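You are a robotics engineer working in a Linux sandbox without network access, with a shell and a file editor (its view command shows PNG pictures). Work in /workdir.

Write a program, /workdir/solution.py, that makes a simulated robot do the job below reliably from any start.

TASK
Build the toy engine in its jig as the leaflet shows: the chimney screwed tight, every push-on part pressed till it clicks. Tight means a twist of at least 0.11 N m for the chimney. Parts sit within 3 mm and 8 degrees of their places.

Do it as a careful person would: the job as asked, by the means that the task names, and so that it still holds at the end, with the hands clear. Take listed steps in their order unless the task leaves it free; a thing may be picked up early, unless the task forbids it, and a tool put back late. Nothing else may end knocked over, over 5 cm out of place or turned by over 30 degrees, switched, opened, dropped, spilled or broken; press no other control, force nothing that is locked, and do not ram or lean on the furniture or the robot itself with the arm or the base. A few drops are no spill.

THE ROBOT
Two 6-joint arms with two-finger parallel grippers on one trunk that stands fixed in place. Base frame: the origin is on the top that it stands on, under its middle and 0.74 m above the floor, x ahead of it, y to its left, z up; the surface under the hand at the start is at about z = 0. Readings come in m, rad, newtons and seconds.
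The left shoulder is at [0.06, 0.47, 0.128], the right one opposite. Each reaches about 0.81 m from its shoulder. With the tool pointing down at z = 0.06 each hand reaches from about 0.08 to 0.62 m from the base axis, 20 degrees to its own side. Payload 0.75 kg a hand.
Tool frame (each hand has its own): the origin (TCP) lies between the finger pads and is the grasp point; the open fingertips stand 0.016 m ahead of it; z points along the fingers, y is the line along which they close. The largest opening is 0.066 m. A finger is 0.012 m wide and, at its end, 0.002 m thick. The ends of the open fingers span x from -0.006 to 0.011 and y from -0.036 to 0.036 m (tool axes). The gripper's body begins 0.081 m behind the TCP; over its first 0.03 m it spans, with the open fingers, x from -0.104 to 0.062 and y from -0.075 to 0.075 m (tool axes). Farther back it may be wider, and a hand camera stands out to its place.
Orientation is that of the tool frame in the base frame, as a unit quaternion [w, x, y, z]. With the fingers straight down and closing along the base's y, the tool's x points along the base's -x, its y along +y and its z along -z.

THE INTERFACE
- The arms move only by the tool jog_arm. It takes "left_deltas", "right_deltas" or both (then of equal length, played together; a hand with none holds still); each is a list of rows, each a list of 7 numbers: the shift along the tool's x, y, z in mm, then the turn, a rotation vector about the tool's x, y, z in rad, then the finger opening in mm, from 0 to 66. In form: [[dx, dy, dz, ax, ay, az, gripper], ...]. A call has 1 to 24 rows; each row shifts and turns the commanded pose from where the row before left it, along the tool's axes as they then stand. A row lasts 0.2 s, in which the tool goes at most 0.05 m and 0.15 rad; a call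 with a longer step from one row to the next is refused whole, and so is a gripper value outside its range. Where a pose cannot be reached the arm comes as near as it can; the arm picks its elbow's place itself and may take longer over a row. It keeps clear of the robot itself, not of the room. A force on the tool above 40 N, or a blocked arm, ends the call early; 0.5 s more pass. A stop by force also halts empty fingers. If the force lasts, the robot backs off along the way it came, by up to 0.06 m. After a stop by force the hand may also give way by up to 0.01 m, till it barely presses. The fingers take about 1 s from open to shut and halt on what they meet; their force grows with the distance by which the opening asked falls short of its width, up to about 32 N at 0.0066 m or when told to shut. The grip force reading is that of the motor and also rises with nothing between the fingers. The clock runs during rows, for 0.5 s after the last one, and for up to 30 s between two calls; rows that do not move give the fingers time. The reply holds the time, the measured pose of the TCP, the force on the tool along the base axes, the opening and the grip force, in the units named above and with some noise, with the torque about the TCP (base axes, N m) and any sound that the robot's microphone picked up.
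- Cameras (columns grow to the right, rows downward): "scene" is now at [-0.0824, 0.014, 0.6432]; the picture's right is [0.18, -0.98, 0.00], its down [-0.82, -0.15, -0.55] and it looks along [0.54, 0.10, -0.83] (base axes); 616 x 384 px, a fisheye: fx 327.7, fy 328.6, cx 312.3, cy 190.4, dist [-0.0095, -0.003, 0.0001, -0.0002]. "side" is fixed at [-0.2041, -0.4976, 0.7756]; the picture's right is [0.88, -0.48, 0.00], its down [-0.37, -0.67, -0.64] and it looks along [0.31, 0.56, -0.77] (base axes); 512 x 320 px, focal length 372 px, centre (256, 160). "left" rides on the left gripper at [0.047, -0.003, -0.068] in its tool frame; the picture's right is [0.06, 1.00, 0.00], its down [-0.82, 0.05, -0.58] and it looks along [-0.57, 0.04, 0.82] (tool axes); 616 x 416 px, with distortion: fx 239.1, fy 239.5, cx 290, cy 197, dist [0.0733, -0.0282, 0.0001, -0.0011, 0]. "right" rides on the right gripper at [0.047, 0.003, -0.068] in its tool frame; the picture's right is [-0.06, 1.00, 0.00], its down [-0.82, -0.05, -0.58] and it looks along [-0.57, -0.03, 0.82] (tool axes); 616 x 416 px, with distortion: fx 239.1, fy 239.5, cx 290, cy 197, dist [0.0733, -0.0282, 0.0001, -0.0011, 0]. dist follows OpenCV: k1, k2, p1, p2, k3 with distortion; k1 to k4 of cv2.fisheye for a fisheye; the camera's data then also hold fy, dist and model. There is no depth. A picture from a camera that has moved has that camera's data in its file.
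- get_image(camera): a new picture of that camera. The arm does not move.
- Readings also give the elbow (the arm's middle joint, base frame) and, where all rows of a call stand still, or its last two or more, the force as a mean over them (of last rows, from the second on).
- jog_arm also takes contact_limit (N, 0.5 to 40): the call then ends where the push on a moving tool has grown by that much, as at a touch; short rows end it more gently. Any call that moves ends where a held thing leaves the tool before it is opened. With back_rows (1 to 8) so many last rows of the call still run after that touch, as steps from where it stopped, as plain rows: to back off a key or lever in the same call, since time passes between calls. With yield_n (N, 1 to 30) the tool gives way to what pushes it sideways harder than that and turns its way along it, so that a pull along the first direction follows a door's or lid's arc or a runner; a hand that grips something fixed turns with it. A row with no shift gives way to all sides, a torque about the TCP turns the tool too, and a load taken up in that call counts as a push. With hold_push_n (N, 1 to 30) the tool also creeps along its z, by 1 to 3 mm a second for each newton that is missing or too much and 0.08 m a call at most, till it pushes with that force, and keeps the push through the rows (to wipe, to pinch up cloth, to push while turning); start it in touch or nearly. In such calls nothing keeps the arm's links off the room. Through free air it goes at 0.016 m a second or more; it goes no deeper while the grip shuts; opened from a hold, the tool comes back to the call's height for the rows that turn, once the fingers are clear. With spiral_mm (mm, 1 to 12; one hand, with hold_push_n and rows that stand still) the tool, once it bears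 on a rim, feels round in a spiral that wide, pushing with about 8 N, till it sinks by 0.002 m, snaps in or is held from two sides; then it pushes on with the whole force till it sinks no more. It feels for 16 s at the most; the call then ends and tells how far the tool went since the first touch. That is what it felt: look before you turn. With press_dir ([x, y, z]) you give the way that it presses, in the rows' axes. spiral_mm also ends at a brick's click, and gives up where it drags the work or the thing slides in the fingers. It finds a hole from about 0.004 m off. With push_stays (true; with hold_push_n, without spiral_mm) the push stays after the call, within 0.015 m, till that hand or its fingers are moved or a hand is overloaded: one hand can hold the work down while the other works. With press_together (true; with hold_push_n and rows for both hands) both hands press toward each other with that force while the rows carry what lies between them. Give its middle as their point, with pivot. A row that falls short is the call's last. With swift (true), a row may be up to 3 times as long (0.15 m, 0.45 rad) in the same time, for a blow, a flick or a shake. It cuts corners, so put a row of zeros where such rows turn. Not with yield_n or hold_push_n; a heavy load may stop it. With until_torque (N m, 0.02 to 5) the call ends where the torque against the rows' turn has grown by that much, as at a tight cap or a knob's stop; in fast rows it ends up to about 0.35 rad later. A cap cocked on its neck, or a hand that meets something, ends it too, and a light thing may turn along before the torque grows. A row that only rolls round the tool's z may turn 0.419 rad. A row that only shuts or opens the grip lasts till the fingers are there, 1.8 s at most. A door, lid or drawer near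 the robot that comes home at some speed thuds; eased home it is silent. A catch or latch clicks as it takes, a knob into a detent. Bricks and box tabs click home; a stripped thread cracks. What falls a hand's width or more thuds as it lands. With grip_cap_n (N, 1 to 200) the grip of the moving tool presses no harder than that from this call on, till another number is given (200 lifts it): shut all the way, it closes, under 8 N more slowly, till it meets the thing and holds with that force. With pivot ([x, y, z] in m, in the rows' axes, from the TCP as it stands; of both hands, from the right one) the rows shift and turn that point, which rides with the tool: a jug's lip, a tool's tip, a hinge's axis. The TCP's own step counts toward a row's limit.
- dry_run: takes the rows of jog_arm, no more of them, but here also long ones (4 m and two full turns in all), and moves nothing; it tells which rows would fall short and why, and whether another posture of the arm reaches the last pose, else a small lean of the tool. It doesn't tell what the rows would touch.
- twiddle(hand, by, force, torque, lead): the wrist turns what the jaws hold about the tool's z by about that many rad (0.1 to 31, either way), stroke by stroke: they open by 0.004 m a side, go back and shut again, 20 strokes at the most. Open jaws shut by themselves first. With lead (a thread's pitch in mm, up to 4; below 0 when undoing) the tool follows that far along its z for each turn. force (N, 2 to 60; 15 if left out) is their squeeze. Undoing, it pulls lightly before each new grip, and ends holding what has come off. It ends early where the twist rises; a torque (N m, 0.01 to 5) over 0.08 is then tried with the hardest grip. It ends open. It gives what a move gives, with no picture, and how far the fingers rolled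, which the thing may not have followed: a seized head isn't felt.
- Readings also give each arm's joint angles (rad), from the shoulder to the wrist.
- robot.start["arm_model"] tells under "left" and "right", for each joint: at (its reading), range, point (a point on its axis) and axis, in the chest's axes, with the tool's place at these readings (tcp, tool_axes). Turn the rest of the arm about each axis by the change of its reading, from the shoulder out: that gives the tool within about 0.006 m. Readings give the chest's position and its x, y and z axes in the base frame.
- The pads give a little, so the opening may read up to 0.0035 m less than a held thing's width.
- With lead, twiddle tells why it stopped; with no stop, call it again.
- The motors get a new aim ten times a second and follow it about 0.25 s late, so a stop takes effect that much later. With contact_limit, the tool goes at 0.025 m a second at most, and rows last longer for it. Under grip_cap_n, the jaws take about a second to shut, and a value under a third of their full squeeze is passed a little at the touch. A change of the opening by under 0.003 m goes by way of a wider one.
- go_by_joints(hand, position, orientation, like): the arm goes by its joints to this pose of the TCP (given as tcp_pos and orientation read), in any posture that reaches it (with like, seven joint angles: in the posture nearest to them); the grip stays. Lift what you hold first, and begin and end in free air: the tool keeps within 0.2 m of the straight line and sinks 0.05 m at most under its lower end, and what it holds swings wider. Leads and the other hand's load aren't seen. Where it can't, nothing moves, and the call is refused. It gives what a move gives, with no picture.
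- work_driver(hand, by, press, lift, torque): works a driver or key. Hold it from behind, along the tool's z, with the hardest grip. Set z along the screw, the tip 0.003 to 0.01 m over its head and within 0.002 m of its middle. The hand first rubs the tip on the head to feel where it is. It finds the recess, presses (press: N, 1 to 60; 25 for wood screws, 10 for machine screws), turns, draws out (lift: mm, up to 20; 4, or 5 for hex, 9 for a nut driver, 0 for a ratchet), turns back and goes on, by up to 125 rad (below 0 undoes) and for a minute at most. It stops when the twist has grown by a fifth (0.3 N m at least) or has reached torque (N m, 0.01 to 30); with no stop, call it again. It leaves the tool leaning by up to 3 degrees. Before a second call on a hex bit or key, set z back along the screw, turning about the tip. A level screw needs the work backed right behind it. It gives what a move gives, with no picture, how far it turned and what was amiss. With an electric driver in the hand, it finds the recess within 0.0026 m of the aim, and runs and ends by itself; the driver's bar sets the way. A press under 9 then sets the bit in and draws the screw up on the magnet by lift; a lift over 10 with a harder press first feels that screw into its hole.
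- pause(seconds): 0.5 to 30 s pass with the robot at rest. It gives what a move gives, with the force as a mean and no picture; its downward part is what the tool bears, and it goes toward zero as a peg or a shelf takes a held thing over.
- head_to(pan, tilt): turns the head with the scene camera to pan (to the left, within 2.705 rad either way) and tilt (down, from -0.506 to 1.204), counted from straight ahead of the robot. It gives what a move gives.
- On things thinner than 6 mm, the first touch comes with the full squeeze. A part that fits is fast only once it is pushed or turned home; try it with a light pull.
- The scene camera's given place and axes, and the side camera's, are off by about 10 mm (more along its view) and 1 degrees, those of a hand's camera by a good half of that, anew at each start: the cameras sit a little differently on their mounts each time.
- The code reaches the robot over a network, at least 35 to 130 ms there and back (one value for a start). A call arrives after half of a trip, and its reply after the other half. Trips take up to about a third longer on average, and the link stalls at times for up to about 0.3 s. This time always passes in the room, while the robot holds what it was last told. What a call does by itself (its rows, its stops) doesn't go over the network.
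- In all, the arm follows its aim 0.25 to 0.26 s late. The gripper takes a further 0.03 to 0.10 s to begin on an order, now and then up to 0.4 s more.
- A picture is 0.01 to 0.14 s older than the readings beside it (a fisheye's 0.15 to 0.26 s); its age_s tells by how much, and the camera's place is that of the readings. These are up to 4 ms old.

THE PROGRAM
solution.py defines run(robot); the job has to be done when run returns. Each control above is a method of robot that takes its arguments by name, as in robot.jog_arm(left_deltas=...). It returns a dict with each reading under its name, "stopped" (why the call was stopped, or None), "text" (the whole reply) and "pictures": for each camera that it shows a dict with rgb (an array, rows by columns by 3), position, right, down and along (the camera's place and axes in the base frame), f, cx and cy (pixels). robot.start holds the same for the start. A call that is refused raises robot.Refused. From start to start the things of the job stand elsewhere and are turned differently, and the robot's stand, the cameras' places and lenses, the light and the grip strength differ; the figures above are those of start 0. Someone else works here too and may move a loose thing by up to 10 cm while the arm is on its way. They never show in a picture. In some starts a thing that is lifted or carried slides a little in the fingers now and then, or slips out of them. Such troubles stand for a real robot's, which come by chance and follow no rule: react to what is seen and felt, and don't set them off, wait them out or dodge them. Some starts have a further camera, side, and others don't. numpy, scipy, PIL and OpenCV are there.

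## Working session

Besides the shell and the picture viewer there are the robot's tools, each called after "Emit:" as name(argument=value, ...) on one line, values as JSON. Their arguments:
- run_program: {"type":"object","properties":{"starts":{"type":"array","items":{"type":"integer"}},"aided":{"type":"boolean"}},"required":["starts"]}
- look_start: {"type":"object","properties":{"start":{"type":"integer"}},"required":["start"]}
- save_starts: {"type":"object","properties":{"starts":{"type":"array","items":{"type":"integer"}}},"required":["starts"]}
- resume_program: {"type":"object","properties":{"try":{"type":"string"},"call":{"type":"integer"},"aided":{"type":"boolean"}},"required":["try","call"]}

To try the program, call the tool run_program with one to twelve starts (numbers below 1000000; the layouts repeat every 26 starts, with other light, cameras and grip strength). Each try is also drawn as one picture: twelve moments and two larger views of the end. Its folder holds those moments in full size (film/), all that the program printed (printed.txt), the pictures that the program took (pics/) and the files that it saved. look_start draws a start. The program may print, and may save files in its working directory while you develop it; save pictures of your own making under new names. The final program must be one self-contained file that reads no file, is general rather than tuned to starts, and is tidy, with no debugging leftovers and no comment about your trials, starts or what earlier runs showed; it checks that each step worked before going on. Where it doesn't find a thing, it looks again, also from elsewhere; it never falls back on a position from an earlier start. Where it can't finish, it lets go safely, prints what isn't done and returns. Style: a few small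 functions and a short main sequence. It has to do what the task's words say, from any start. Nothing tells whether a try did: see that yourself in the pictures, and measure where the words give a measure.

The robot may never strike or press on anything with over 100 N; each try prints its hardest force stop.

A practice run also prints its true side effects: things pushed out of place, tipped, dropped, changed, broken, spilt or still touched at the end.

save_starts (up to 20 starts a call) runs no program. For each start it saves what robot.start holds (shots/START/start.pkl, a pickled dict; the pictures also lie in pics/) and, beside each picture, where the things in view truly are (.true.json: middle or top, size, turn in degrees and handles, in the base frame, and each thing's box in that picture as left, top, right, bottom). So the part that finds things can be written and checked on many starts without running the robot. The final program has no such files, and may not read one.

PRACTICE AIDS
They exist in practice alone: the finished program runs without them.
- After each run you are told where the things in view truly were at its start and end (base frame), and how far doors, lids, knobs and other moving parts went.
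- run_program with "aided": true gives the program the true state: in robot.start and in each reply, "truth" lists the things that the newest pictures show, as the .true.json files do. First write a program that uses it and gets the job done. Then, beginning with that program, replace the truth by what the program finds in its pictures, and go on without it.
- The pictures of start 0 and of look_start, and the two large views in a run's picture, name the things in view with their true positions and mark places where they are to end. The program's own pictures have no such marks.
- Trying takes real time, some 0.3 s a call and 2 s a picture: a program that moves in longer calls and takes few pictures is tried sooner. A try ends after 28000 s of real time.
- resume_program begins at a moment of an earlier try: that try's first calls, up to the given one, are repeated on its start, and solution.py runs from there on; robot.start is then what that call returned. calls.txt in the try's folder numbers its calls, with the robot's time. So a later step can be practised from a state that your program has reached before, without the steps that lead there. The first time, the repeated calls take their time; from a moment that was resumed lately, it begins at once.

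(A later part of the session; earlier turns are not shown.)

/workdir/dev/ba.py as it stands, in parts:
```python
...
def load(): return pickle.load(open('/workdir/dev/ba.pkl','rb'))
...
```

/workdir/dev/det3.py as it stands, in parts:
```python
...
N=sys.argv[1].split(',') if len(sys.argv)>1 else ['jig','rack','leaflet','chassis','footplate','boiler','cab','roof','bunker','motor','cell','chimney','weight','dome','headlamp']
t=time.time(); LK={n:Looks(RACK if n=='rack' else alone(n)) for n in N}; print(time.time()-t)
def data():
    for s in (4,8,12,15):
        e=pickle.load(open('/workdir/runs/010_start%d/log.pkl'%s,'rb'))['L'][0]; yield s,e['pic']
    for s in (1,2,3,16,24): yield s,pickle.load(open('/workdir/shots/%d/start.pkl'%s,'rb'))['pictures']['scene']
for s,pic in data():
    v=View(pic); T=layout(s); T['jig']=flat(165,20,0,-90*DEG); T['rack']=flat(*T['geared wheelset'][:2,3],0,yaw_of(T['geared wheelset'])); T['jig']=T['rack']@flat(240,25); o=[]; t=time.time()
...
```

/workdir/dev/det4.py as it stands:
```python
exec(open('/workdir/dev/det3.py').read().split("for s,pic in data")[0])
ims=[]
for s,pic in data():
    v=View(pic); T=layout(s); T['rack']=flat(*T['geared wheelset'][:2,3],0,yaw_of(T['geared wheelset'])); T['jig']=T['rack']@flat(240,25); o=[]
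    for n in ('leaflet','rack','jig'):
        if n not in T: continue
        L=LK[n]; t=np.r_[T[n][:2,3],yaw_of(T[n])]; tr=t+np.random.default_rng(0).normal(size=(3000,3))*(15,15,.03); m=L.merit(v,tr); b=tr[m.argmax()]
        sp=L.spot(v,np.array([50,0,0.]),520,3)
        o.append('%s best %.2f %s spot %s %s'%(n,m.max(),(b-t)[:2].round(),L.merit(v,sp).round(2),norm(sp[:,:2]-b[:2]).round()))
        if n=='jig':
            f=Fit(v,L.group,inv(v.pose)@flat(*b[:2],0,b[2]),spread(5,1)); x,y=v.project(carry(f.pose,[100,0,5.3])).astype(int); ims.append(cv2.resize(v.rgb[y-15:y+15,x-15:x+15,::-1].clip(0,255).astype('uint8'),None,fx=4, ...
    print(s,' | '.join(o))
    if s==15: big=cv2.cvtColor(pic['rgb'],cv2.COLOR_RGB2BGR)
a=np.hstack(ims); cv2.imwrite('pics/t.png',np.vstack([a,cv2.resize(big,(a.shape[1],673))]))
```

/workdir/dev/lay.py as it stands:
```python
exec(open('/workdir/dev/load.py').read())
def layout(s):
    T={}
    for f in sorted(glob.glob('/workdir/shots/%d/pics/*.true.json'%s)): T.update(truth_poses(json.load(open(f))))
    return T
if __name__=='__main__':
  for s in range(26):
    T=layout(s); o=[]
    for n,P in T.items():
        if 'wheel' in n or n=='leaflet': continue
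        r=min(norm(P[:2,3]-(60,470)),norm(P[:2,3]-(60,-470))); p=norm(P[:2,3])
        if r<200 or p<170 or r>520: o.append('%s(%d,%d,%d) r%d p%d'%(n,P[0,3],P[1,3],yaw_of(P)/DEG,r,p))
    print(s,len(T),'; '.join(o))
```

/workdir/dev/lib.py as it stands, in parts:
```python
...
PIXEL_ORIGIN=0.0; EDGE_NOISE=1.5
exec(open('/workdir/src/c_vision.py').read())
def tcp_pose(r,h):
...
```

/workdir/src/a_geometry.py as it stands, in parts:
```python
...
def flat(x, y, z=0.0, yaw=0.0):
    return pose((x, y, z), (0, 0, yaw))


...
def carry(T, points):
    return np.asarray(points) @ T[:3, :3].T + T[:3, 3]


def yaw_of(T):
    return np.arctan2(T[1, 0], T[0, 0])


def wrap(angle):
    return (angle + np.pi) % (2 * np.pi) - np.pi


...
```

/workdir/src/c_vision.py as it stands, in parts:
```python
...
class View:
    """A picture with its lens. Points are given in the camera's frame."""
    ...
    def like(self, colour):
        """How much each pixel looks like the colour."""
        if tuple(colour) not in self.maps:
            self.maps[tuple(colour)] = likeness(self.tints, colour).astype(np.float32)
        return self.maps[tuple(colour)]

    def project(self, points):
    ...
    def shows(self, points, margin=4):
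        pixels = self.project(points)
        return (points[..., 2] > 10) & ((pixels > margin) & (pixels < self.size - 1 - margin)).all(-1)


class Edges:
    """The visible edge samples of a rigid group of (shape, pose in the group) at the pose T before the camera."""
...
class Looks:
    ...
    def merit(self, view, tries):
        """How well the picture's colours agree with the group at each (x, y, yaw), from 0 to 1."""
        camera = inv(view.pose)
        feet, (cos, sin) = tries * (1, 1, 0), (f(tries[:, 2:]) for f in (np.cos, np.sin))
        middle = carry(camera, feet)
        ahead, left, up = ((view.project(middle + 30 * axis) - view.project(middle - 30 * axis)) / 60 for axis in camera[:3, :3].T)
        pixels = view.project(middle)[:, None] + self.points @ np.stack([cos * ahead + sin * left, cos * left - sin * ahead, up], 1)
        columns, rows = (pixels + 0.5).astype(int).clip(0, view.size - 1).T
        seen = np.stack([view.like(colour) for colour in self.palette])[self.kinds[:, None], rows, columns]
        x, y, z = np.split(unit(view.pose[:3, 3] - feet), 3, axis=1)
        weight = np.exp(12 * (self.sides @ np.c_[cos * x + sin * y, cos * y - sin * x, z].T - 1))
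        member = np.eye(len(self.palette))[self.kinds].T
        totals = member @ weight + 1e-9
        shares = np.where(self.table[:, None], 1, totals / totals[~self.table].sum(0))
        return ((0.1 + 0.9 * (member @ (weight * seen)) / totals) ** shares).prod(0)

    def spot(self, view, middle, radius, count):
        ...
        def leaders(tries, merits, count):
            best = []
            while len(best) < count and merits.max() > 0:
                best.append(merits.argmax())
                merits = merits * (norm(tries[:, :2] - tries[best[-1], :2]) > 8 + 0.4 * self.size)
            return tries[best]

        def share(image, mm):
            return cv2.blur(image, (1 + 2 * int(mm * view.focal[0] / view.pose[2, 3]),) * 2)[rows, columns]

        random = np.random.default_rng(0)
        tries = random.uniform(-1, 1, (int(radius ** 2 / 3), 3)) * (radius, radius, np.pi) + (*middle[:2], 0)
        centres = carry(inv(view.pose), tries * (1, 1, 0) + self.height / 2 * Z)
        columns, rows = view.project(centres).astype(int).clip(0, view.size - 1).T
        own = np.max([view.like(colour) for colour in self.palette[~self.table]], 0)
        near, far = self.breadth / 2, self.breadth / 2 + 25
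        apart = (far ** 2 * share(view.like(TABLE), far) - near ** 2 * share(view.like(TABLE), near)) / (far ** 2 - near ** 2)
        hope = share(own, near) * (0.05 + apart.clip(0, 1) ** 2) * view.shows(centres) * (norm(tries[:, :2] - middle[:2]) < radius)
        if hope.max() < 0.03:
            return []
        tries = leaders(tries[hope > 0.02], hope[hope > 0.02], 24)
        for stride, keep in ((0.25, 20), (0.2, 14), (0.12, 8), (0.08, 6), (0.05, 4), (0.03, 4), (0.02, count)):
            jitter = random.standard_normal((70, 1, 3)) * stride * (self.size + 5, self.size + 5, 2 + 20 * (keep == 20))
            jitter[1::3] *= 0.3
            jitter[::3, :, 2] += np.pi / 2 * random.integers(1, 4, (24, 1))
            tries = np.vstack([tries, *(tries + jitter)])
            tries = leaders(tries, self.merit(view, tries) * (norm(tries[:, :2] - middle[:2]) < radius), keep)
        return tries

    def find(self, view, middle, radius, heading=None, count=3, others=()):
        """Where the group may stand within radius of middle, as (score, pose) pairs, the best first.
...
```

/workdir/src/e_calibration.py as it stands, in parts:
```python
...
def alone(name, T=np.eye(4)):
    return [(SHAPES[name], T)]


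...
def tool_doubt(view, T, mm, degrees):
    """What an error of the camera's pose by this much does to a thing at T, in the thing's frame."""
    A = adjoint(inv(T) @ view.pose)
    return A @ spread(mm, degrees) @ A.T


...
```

```bash
cd /workdir; python - <<'E'
s=open('src/c_vision.py').read()
a=s.index("        camera = inv(view.pose)\n        feet"); b=s.index("        columns, rows = (pixels + 0.5)")
s=s[:a]+"""        camera, feet = inv(view.pose).astype(np.float32), tries * (1, 1, 0)
        cos, sin = np.cos(tries[:, 2:]), np.sin(tries[:, 2:])
        x, y, z = camera[:3, :3].T
        axes = np.stack([cos * x + sin * y, cos * y - sin * x, 0 * cos + z], 1)
        pixels = view.project(carry(camera, feet)[:, None] + self.points @ axes)
"""+s[b:]
s=s.replace("""        own = np.max([view.like(colour) for colour in self.palette[~self.table]], 0)
        near, far""","""        near, far""")
s=s.replace("""        hope = share(own, near) * (0.05 + apart.clip(0, 1) ** 2) * view.shows(centres)""","""        amounts = np.bincount(self.kinds) * ~self.table
        own = np.prod([(0.03 + share(view.like(colour), near)) ** amount for colour, amount in zip(self.palette, amounts / amounts.sum())], 0)
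        hope = (own - 0.03) * (0.05 + apart.clip(0, 1) ** 2) * view.shows(centres)""")
s=s.replace("hope.max() < 0.03","hope.max() < 0.01").replace("hope > 0.02","hope > 0.003")
open('src/c_vision.py','w').write(s)
E
(python dev/det3.py jig,rack,leaflet &  python dev/det4.py jig,rack,leaflet > /tmp/d4; wait; cat /tmp/d4)
```

```text
0.5410060882568359
4 9s jig *51(0) 20|rack *33(0) 5|leaf 14 10
8 9s jig *51(0) 17|rack *32(0) 5|leaf *45(0) 15
12 9s jig *35(0) 12|rack *20(0) 4|leaf 23 9
15 8s jig *39(0) 17|rack *26(0) 2|leaf 24 21
1 9s jig *47(0) 18|rack *24(-179) 2|leaf *14(179) 4
2 9s jig *46(0) 18|rack *26(0) 4|leaf *18(0) 9
3 8s jig *49(0) 19|rack *30(0) 5|leaf *19(0) 13
16 8s jig *35(179) 10|rack *34(0) 2|leaf 15 11
24 5s jig *51(0) 20|rack *34(0) 3|leaf 27 7
0.4636368751525879
4 leaflet best 0.54 [ -8. -11.] spot [0.44 0.4  0.39] [ 64.  51. 166.] | rack best 0.46 [ 3. -2.] spot [0.47 0.28 0.28] [ 2. 94. 75.] | jig best 0.78 [-0. -5.] spot [0.79 0.54 0.49] [ 1. 60. 62.]
8 leaflet best 0.56 [ -6. -10.] spot [0.54 0.43 0.35] [  7. 106. 110.] | rack best 0.45 [-0. -8.] spot [0.45 0.27 0.27] [  1. 101. 317.] | jig best 0.75 [ 1. -7.] spot [0.77 0.51 0.46] [ 2. 71. 66.]
12 leaflet best 0.46 [13. -4.] spot [0.46 0.45 0.41] [164.  63.  45.] | rack best 0.34 [17. 19.] spot [0.35 0.29 0.27] [  0.  78. 349.] | jig best 0.58 [19. 17.] spot [0.57 0.38 0.37] [ 14.  76. 250.]
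15 leaflet best 0.48 [14. -5.] spot [0.49 0.46 0.41] [  2. 167. 116.] | rack best 0.38 [16.  3.] spot [0.41 0.28 0.26] [  4. 344. 324.] | jig best 0.60 [21.  4.] spot [0.6  0.47 0.44] [ 3. 63. 80.]
1 leaflet best 0.33 [-4. 24.] spot [0.37 0.33 0.3 ] [140.   4. 310.] | rack best 0.36 [ 2. 29.] spot [0.36 0.27 0.27] [  1. 177. 160.] | jig best 0.69 [ 4. 23.] spot [0.71 0.51 0.42] [ 1. 60. 79.]
2 leaflet best 0.42 [ 4. -9.] spot [0.42 0.34 0.29] [  2. 185. 299.] | rack best 0.39 [12.  5.] spot [0.43 0.26 0.26] [  3.  78. 164.] | jig best 0.66 [11. -1.] spot [0.61 0.48 0.46] [10. 83. 57.]
3 leaflet best 0.32 [-8.  8.] spot [0.33 0.32 0.27] [128.   0. 314.] | rack best 0.39 [-9.  9.] spot [0.41 0.27 0.27] [  0. 333. 104.] | jig best 0.70 [-5.  5.] spot [0.69 0.51 0.43] [ 2. 65. 60.]
16 rack best 0.44 [-9.  8.] spot [0.45 0.25 0.24] [ 2. 47. 68.] | jig best 0.58 [-7.  4.] spot [0.63 0.43 0.35] [ 1. 69. 87.]
24 rack best 0.41 [-7. -5.] spot [0.41 0.27 0.26] [  1. 360.  76.] | jig best 0.71 [-10.  -9.] spot [0.73 0.51 0.49] [ 2. 62. 72.]
```

```bash
cd /workdir; python - <<'E'
s=open('src/c_vision.py').read()
a=s.index("        for stride, keep in ((0.25, 20)"); b=s.index("            tries = leaders(tries, self.merit")
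s=s[:a]+"""        for stride, keep in ((0.3, 20), (0.3, 14), (0.3, 8), (0.2, 6), (0.2, 5), (0.1, 4), (0.1, 4), (0.04, count)):
            jitter = random.standard_normal((60, 1, 3)) * stride * (self.size + 5, self.size + 5, 1.5)
            jitter[20:] *= 10 ** random.uniform(-1.5, 0, (40, 1, 3))
            jitter[:40 if keep == 20 else 8, :, 2] += random.integers(1, 16, (40 if keep == 20 else 8, 1)) * np.pi / (8 if keep > 10 else 2)
            shift = (jitter[..., 0] + 1j * jitter[..., 1]) * np.exp(1j * tries[:, 2])
            tries = np.vstack([tries, *(tries + np.stack([shift.real, shift.imag, 0 * shift.real + jitter[..., 2]], -1))])
"""+s[b:]
open('src/c_vision.py','w').write(s)
E
(python dev/det3.py jig,rack,leaflet &  python dev/det4.py jig,rack,leaflet > /tmp/d4; wait; cut -c1-90 /tmp/d4)
```

```text
0.4135763645172119
4 14s jig *51(0) 20|rack *33(0) 5|leaf *40(0) 8
8 8s jig *51(0) 19|rack *32(0) 5|leaf *45(0) 15
12 7s jig *35(0) 15|rack *20(0) 4|leaf 25 5
15 13s jig *39(0) 17|rack *26(0) 2|leaf 21 19
1 9s jig *47(0) 16|rack *23(-179) 3|leaf *13(179) 7
2 10s jig *46(0) 18|rack *26(0) 4|leaf *18(0) 8
3 11s jig *49(0) 18|rack *30(0) 4|leaf *19(0) 13
16 10s jig *35(179) 9|rack *33(0) 4|leaf 15 11
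24 16s jig *51(0) 20|rack *34(0) 3|leaf 27 8
0.3981618881225586
4 leaflet best 0.54 [ -8. -11.] spot [0.56 0.35 0.34] [  2. 110. 187.] | rack best 0.46 [ 
8 leaflet best 0.56 [ -6. -10.] spot [0.56 0.42 0.34] [  3. 106. 101.] | rack best 0.45 [-
12 leaflet best 0.46 [13. -4.] spot [0.46 0.37 0.36] [  0. 191. 214.] | rack best 0.34 [17
15 leaflet best 0.48 [14. -5.] spot [0.48 0.46 0.4 ] [  3. 167. 115.] | rack best 0.38 [16
1 leaflet best 0.33 [-4. 24.] spot [0.37 0.33 0.31] [164.  10. 109.] | rack best 0.36 [ 2.
2 leaflet best 0.42 [ 4. -9.] spot [0.42 0.32 0.29] [ 11.  93. 296.] | rack best 0.39 [12.
3 leaflet best 0.32 [-8.  8.] spot [0.33 0.32 0.27] [129.  14. 160.] | rack best 0.39 [-9.
16 rack best 0.44 [-9.  8.] spot [0.28 0.24 0.23] [ 14.  66. 314.] | jig best 0.58 [-7.  4
24 rack best 0.41 [-7. -5.] spot [0.41 0.26 0.26] [  2. 342.  71.] | jig best 0.71 [-10.  
```

```bash
cd /workdir; cat > dev/det5.py <<'E'
exec(open('/workdir/dev/det3.py').read().split("for s,pic in data")[0])
ims=[]
for s,pic in data():
    if s not in (4,12,15,24): continue
    v=View(pic); T=layout(s); im=pic['rgb'][:,:,::-1].copy()
    for k,(m,Q) in enumerate(LK['leaflet'].find(v,np.array([50,0,0.]),520,-90*DEG)[:2]):
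        print(s,m,six(Q),six(T['leaflet']) if 'leaflet' in T else None)
        e=Edges(v,alone('leaflet'),inv(v.pose)@Q)
        for p in e.pixels: cv2.circle(im,tuple(p.round().astype(int)),1,((0,255,0),(255,0,255))[k],-1)
    ims.append(im[:220])
cv2.imwrite('pics/t.png',np.vstack([np.hstack(ims[:2]),np.hstack(ims[2:])]))
E
python dev/det5.py leaflet
```

```text
0.09275674819946289
4 0.40959638457419206 [ 501.48 -122.17    0.     -0.     -0.    -98.37] [ 498.  -112.     0.5   -0.    -0.   -98. ]
4 0.08532287890577563 [ 486.5  -231.56    0.     -0.     -0.    -98.34] [ 498.  -112.     0.5   -0.    -0.   -98. ]
12 0.25034209243487604 [439.45  97.66   0.    -0.    -0.   -95.63] [408.   96.    0.5  -0.   -0.  -96. ]
12 0.05808315234561786 [ 418.09 -106.52    0.      0.      0.     84.  ] [408.   96.    0.5  -0.   -0.  -96. ]
15 0.21970967468728242 [579.7  -49.52   0.     0.     0.   169.12] [ 453.    96.     0.5   -0.    -0.  -101. ]
15 0.19318306244535724 [ 492.28   93.41    0.     -0.     -0.   -100.36] [ 453.    96.     0.5   -0.    -0.  -101. ]
24 0.2729508597152976 [419.14  25.34   0.     0.     0.   -89.3 ] None
24 0.08098717144860867 [421.   -94.68   0.     0.     0.   -89.28] None
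```

View /workdir/pics/t.png

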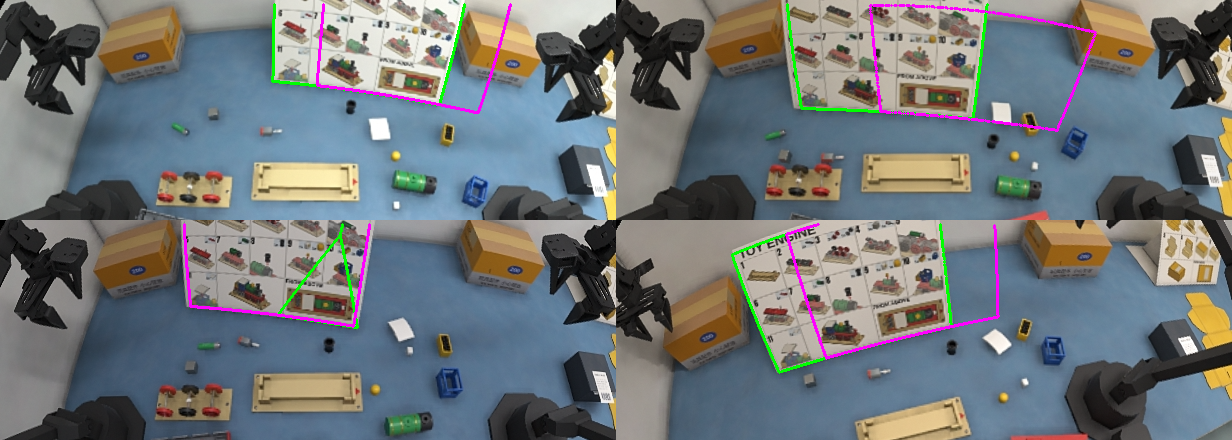

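```bash
cd /workdir; cat > dev/det6.py <<'E'
exec(open('/workdir/dev/det3.py').read().split("for s,pic in data")[0])
for s,pic in data():
    if s not in (4,8,12,15,2): continue
    v=View(pic); T=layout(s); J=flat(165,20,0,-90*DEG)
    m,Q=LK['jig'].find(v,J[:3,3],70,-90*DEG,1)[0]
    f=Fit(v,alone('jig'),inv(v.pose)@J,tool_doubt(v,J,(10,10,15),1)); 
    v.pose=J@inv(f.pose); o=['%.2f'%f.quality,str(six(inv(v.given)@v.pose))]
    for n in N[1:]:
        if n not in T: continue
        c=LK[n].find(v,T[n][:3,3],60,-90*DEG,1)
        o.append('%s %d(%d,%d,%d)'%(n[:4],100*c[0][0],*(c[0][1]-T[n])[:2,3],wrap(yaw_of(c[0][1])-yaw_of(T[n]))/DEG) if c else n+' none')
    print(s,*o)
E
python dev/det6.py
```

```text
1.5257017612457275
4 0.66 [-2.23 -3.15  2.71 -0.24 -0.21 -0.29] leaf 42(1,-2,0) chas 21(1,0,0) foot 43(-1,1,0) boil 26(-1,0,0) cab 37(-4,2,2) roof 84(-1,0,1) bunk 30(-3,0,1) moto 34(0,0,1) cell 17(0,0,-6) chim 37(-4,0,37) weig 19(0,0,-65) dome 61(-2,1,43) head 36(0,0,54)
8 0.70 [-2.32  2.23 -9.19  0.07 -0.21  0.07] leaf 42(5,1,0) chas 31(-1,1,0) foot 47(0,0,0) boil 27(0,0,0) cab 34(0,0,-1) roof 70(1,0,0) bunk 36(2,1,0) moto 34(0,0,1) cell 23(0,0,0) chim 41(2,0,10) weig 24(0,2,-71) dome 61(0,0,44) head 43(1,0,-8)
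12 0.68 [ 1.59  2.61 12.77 -1.28  0.37  0.01] leaf 21(4,0,179) chas 35(-1,0,0) foot 49(0,0,0) boil 25(0,-1,0) cab 35(-1,0,0) roof 75(0,0,0) bunk 33(0,0,0) moto 28(0,1,0) cell 25(0,0,-2) chim 43(1,0,-36) weig 26(0,0,-14) dome 64(-1,0,39) head 36(0,-1,61)
15 0.73 [-3.91  9.07 16.98 -0.82 -0.41  0.56] leaf 42(5,0,0) chas 31(-1,0,0) foot 49(0,0,0) boil 28(-1,0,-1) cab 35(-1,0,0) roof 76(0,0,0) bunk 35(0,-2,0) moto 39(1,1,0) cell 38(0,0,0) chim 38(1,0,98) weig 18(0,3,-53) dome 71(-1,0,46) head 42(1,-2,67)
2 0.70 [-1.95  1.29  9.09 -0.67 -0.24 -0.62] leaf 28(5,0,0) chas 21(-1,0,0) foot 47(0,0,0) boil 31(0,0,0) cab 25(0,0,-1) roof 79(0,0,0) bunk 31(0,1,0) moto 33(0,0,0) cell 23(0,0,1) chim 42(0,0,18) weig 29(0,0,-88) dome 60(-1,0,48) head 41(-1,0,-12)
```

```bash
cd /workdir; cat runs/*/log.txt | grep '>>' | sed 's/^\[[0-9]*\] *//; s/[0-9.]\+/N/g' | sort | uniq -c | sort -rn | cut -c1-330 | head -20; grep -h -B1 -A12 'CHECKPOINT lined footplate' runs/024*/log.txt | cut -c1-200 | head -40; python - <<'E'
import pickle
s=pickle.load(open('/workdir/shots/0/start.pkl','rb'))
print(s['arm_model']['left']['range'], s['arm_model']['left']['point'])
for k in range(0,26,3):
    s=pickle.load(open('/workdir/shots/%d/start.pkl'%k,'rb')); print(k,s['left_tcp_pos'],s['left_orientation'],s['right_tcp_pos'],s['right_orientation'])
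E
```

```text
     28 >> jog_arm ['stopped in row N (right hand): the force on the tool passed its limit at N N (the readings are from after the stop); the commanded pose is now the measured one']
     24 >> jog_arm stopped in row N (left hand): the force on the tool passed its limit at N N (the readings are from after the stop); the commanded pose is now the measured one ['stops so far: N, the hardest at N N', 'stopped in row N (left hand): the force on the tool passed its limit at N N (the readings are from after the st
     22 >> jog_arm None ["left hand out of reach, approached as far as the arm can: row N (row N: the arm would meet the robot's body; short by N m and N rad)", 'stops so far: N, the hardest at N N']
     12 >> jog_arm None ["left hand out of reach, approached as far as the arm can: row N (row N: the arm would meet the robot's body; short by N m and N rad)", 'stops so far: N']
      7 >> jog_arm None ['stops so far: N, the hardest at N N']
      4 >> twiddle ['fingers rolled: N', 'strokes: N']
      3 >> jog_arm stopped in row N (left hand): the force on the tool passed its limit at N N (the readings are from after the stop); the commanded pose is now the measured one []
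      3 >> jog_arm ['stopped in row N (right hand): the held thing left the tool; the commanded pose is now the measured one']
      3 >> jog_arm ['heard: snap']
      2 >> jog_arm stopped in row N (left hand): the force on the tool passed its limit at N N (the readings are from after the stop); the commanded pose is now the measured one ["left hand out of reach, approached as far as the arm can: row N (row N: the arm would meet the robot's body; short by N m and N rad)", 'stops so far: 
      1 >> jog_arm stopped in row N (left hand): the arm was blocked; the commanded pose is now the measured one ['the left upper arm leant on something, up to N N', 'stops so far: N', 'stopped in row N (left hand): the arm was blocked; the commanded pose is now the measured one']
      1 >> jog_arm ['stopped in row N (right hand): the torque grew by the amount asked; the commanded pose is now the measured one']
      1 >> jog_arm None ['stops so far: N']
[[-3.05433, 3.05433], [-1.81514, 1.22173], [0.0, 0.0], [0.03491, 3.10669], [-3.05433, 3.05433], [-1.8326, 2.19911], [-3.05433, 3.05433]] [[0.06, 0.47, -0.048], [0.06, 0.47, 0.0], [0.06, 0.47, 0.0], [0.1902, 0.2829, 0.204], [0.297, 0.1294, 0.275], [0.3503, 0.0527, 0.3106], [0.3492, 0.0542, 0.2058]]
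0 [0.3484, 0.0554, 0.2387] [-0.005, 0.003, 1.0, 0.007] [0.2812, -0.2147, 0.3061] [-0.004, -0.002, 1.0, -0.006]
3 [0.3515, 0.0339, 0.2182] [-0.004, 0.003, 1.0, 0.006] [0.422, -0.3637, 0.2412] [-0.007, 0.0, 1.0, -0.002]
6 [0.2874, 0.0105, 0.2179] [-0.004, 0.005, 1.0, 0.007] [0.3011, -0.2891, 0.2941] [-0.006, -0.001, 1.0, -0.003]
9 [0.3374, 0.1019, 0.2486] [-0.005, 0.003, 1.0, 0.007] [0.367, -0.197, 0.2197] [-0.006, -0.002, 1.0, -0.004]
12 [0.2822, 0.0586, 0.2708] [-0.004, 0.004, 1.0, 0.007] [0.3323, -0.2535, 0.2793] [-0.006, -0.001, 1.0, -0.004]
15 [0.3319, 0.1192, 0.2489] [-0.004, 0.004, 1.0, 0.006] [0.3172, -0.1533, 0.2192] [-0.005, -0.002, 1.0, -0.006]
18 [0.319, 0.15, 0.2193] [-0.003, 0.003, 1.0, 0.005] [0.3305, -0.1221, 0.2194] [-0.005, -0.002, 1.0, -0.006]
21 [0.2835, 0.0505, 0.2703] [-0.004, 0.004, 1.0, 0.008] [0.2987, -0.1882, 0.249] [-0.004, -0.002, 1.0, -0.004]
24 [0.3956, 0.4695, 0.2032] [-0.007, 0.0, 1.0, 0.001] [0.2668, -0.3813, 0.3468] [-0.004, 0.0, 1.0, -0.003]
```

```bash
cd /workdir; grep -h -E 'push|SEAT|relaxed|gripped' runs/0{20,24,26,29,30}*/log.txt | cut -c1-150 | head -90
```

```text
[192] gripped 18.4 [-0.78  0.56  0.03 -0.09 -0.15 -0.11] [-0.96 -0.25  0.7  -0.   -0.11  0.62]
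[201] push 3 [ 0.09 -0.04  3.22 -0.18  0.45  0.13] [-0.26, 1.24, 0.83]
[202] push 6 [-0.67 -0.1   0.03 -0.33  0.77 -0.02] [0.2, -2.17, 5.11]
[203] push 10 [-0.65  0.09 -0.38 -0.16  0.61 -0.01] [-0.24, -0.7, 16.93]
[204] push 14 [-0.65  0.18 -0.48 -0.16  0.61 -0.17] [0.11, -2.95, 20.14]
[206] relaxed [-0.04  0.2   0.05 -0.14  0.14 -0.09] [ 0.  -5.2  2.2]
[210] SEAT motor 0.64 [-56.57   0.13   8.93   0.07  -0.05  -0.1 ] (-56.5, 8.3)
[219] gripped 21.1 [ 0.13  0.37 -0.18 -0.12 -0.14  0.07] [ 0.24 -0.44  0.07 -0.17 -0.01  0.01]
[233] push 3 [ 0.49 -0.08 -0.28 -0.03  0.02 -0.03] [-0.43, 2.89, 6.68]
[234] push 6 [ 0.44 -0.01 -0.27 -0.11 -0.07 -0.18] [-0.56, 1.06, 12.28]
[235] push 10 [ 0.44 -0.01 -0.27 -0.11 -0.07 -0.18] [0.27, -4.02, 17.6]
[236] push 14 [ 0.37 -0.02 -0.26 -0.12  0.09 -0.19] [-1.62, 6.86, 18.13]
[238] relaxed [ 0.36 -0.2  -0.24 -0.27  0.25 -0.26] [ 0.4 -2.   1.5]
[242] SEAT weight 0.69 [65.54  0.1   2.26  0.02  0.01 -0.03] (65.7, 2.4)
[259] gripped 0.1 [ -5.76   7.14 -49.87   3.06   0.49  -0.99] [ -6.02   6.84 -49.76   3.17   0.29  -0.48]
[306] push 3 [-315.22   61.66  -87.17   14.09   -9.54  -15.31] None
[307] push 6 [-315.41   62.19  -87.09   14.     -9.58  -14.32] None
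[309] relaxed [-315.74   61.73  -86.96   14.26   -9.68  -14.82] [ 2.3 -3.4  3.6]
[313] SEAT cell 0.0 [ 2.8  0.  10.8 -0.   0.   0. ] (2.8, 10.8)
[322] gripped 56.8 [-0.41 -0.39 -0.07  0.15 -0.18  0.15] [-0.38  0.19  0.05 -0.11 -0.03  0.19]
[267] push 4 [-0.51  0.29 -0.3   0.02  0.02  0.14] [-0.03, 0.59, 9.1]
[268] push 8 [-0.59  0.29 -0.37  0.03  0.19  0.14] [0.48, 0.79, 14.7]
[269] push 12 [-0.59  0.29 -0.47  0.03  0.19  0.14] [0.17, 0.58, 19.66]
[270] push 16 [-0.61  0.34 -0.51  0.11  0.27  0.13] [-0.07, -0.29, 22.84]
[271] push 20 [-0.61  0.34 -0.61  0.11  0.27  0.13] [0.96, 3.9, 28.71]
[272] push 25 [-0.61  0.34 -0.91  0.11  0.26  0.13] [0.28, 0.84, 30.84]
[274] relaxed [-0.82  0.34 -0.45  0.04 -0.56  0.1 ] [ 0.2 -2.   3. ]
[278] SEAT footplate 0.78 [-0.9  -0.37 14.97  0.01 -0.46  0.19] (0, 15.399999999999999)
[306] push 8 [-2.58  1.15 24.04  0.42  1.61 -0.27] [1.02, 3.38, 11.07]
[307] push 12 [-2.23  1.2  22.44  0.5   1.52 -0.44] [0.3, 0.04, 12.67]
[308] push 16 [-0.03  0.13 12.29  0.33  0.55 -0.3 ] [1.43, 6.7, 7.98]
[309] push 20 [ 1.21 -0.77  0.17 -0.09 -0.33 -0.17] [2.95, 11.8, 11.67]
[310] push 25 [ 1.26 -0.73  0.07 -0.01 -0.42 -0.17] [1.71, 6.77, 30.91]
[312] relaxed [ 1.03 -0.64  1.29  0.17 -0.04 -0.1 ] [0.7 3.1 1.4]
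[316] SEAT boiler 0.73 [27.38 -0.31 32.69  0.17  0.25  0.01] (27.1, 32)
[326] gripped 18.4 [ 0.98  0.13  0.39  0.11  0.28 -0.16] [ 1.05  0.25  1.72 -0.1   0.4  -0.16]
[449] gripped 17.8 [-0.37  0.56  0.25 -0.09 -0.    0.13] [-0.74  0.55  1.2   0.14 -0.01  0.31]
[475] push 4 [ 0.89  0.3   1.25 -0.15 -0.39 -0.03] [-0.41, -2.33, 0.62]
[476] push 8 [ 0.25  0.18 -0.39  0.02 -0.24 -0.04] [0.68, 4.21, 7.17]
[477] push 12 [ 0.25  0.17 -0.49  0.02 -0.24 -0.21] [0.03, -0.16, 14.93]
[479] relaxed [-0.04  0.23 -0.21  0.04 -0.26 -0.2 ] [ 0.5  2.6 -1.6]
[483] SEAT dome 0.72 [20.09  0.07 74.19 -0.01 -0.03  0.  ] (19.9, 73.8)
[493] gripped 13.6 [-0.26 -0.3  -0.02  0.05 -0.21  0.11] [ 0.08  0.72  0.5   0.17 -0.13  0.09]
[528] push 4 [ 9.86 21.65  4.33 -0.27 -1.46  7.71] [-1.6, -19.53, 24.19]
[529] push 8 [ 13.64  19.96 -15.41  -1.46  -3.85   8.25] [1.06, -7.6, 13.55]
[530] push 12 [ 17.09  19.61 -22.6   -2.21  -4.54   9.87] [-1.08, -18.72, 29.87]
[532] relaxed [ 16.96  19.97 -22.95  -2.18  -4.67  10.62] [ -2.6 -19.3  23.6]
[536] SEAT headlamp 0.04 [77.72  0.07 33.42  0.   -0.21  0.04] (78.3, 32)
[550] gripped 44.9 [ 0.03  0.48  1.08 -0.26 -0.    0.08] [-0.11  0.14  0.89 -0.09 -0.03  0.07]
[570] push 4 [ 0.8   0.31  0.81  0.11 -0.12 -0.38] [-1.88, -6.47, -0.44]
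[571] push 8 [ 0.74  0.31  0.69  0.11  0.05 -0.31] [0.49, 4.32, 6.8]
[572] push 12 [ 0.72  0.31  0.54  0.12  0.37 -0.24] [2.26, 14.03, 14.95]
[574] relaxed [ 0.32 -0.08  1.02 -0.04 -0.21 -0.27] [ 2.5 18.4  2.2]
```

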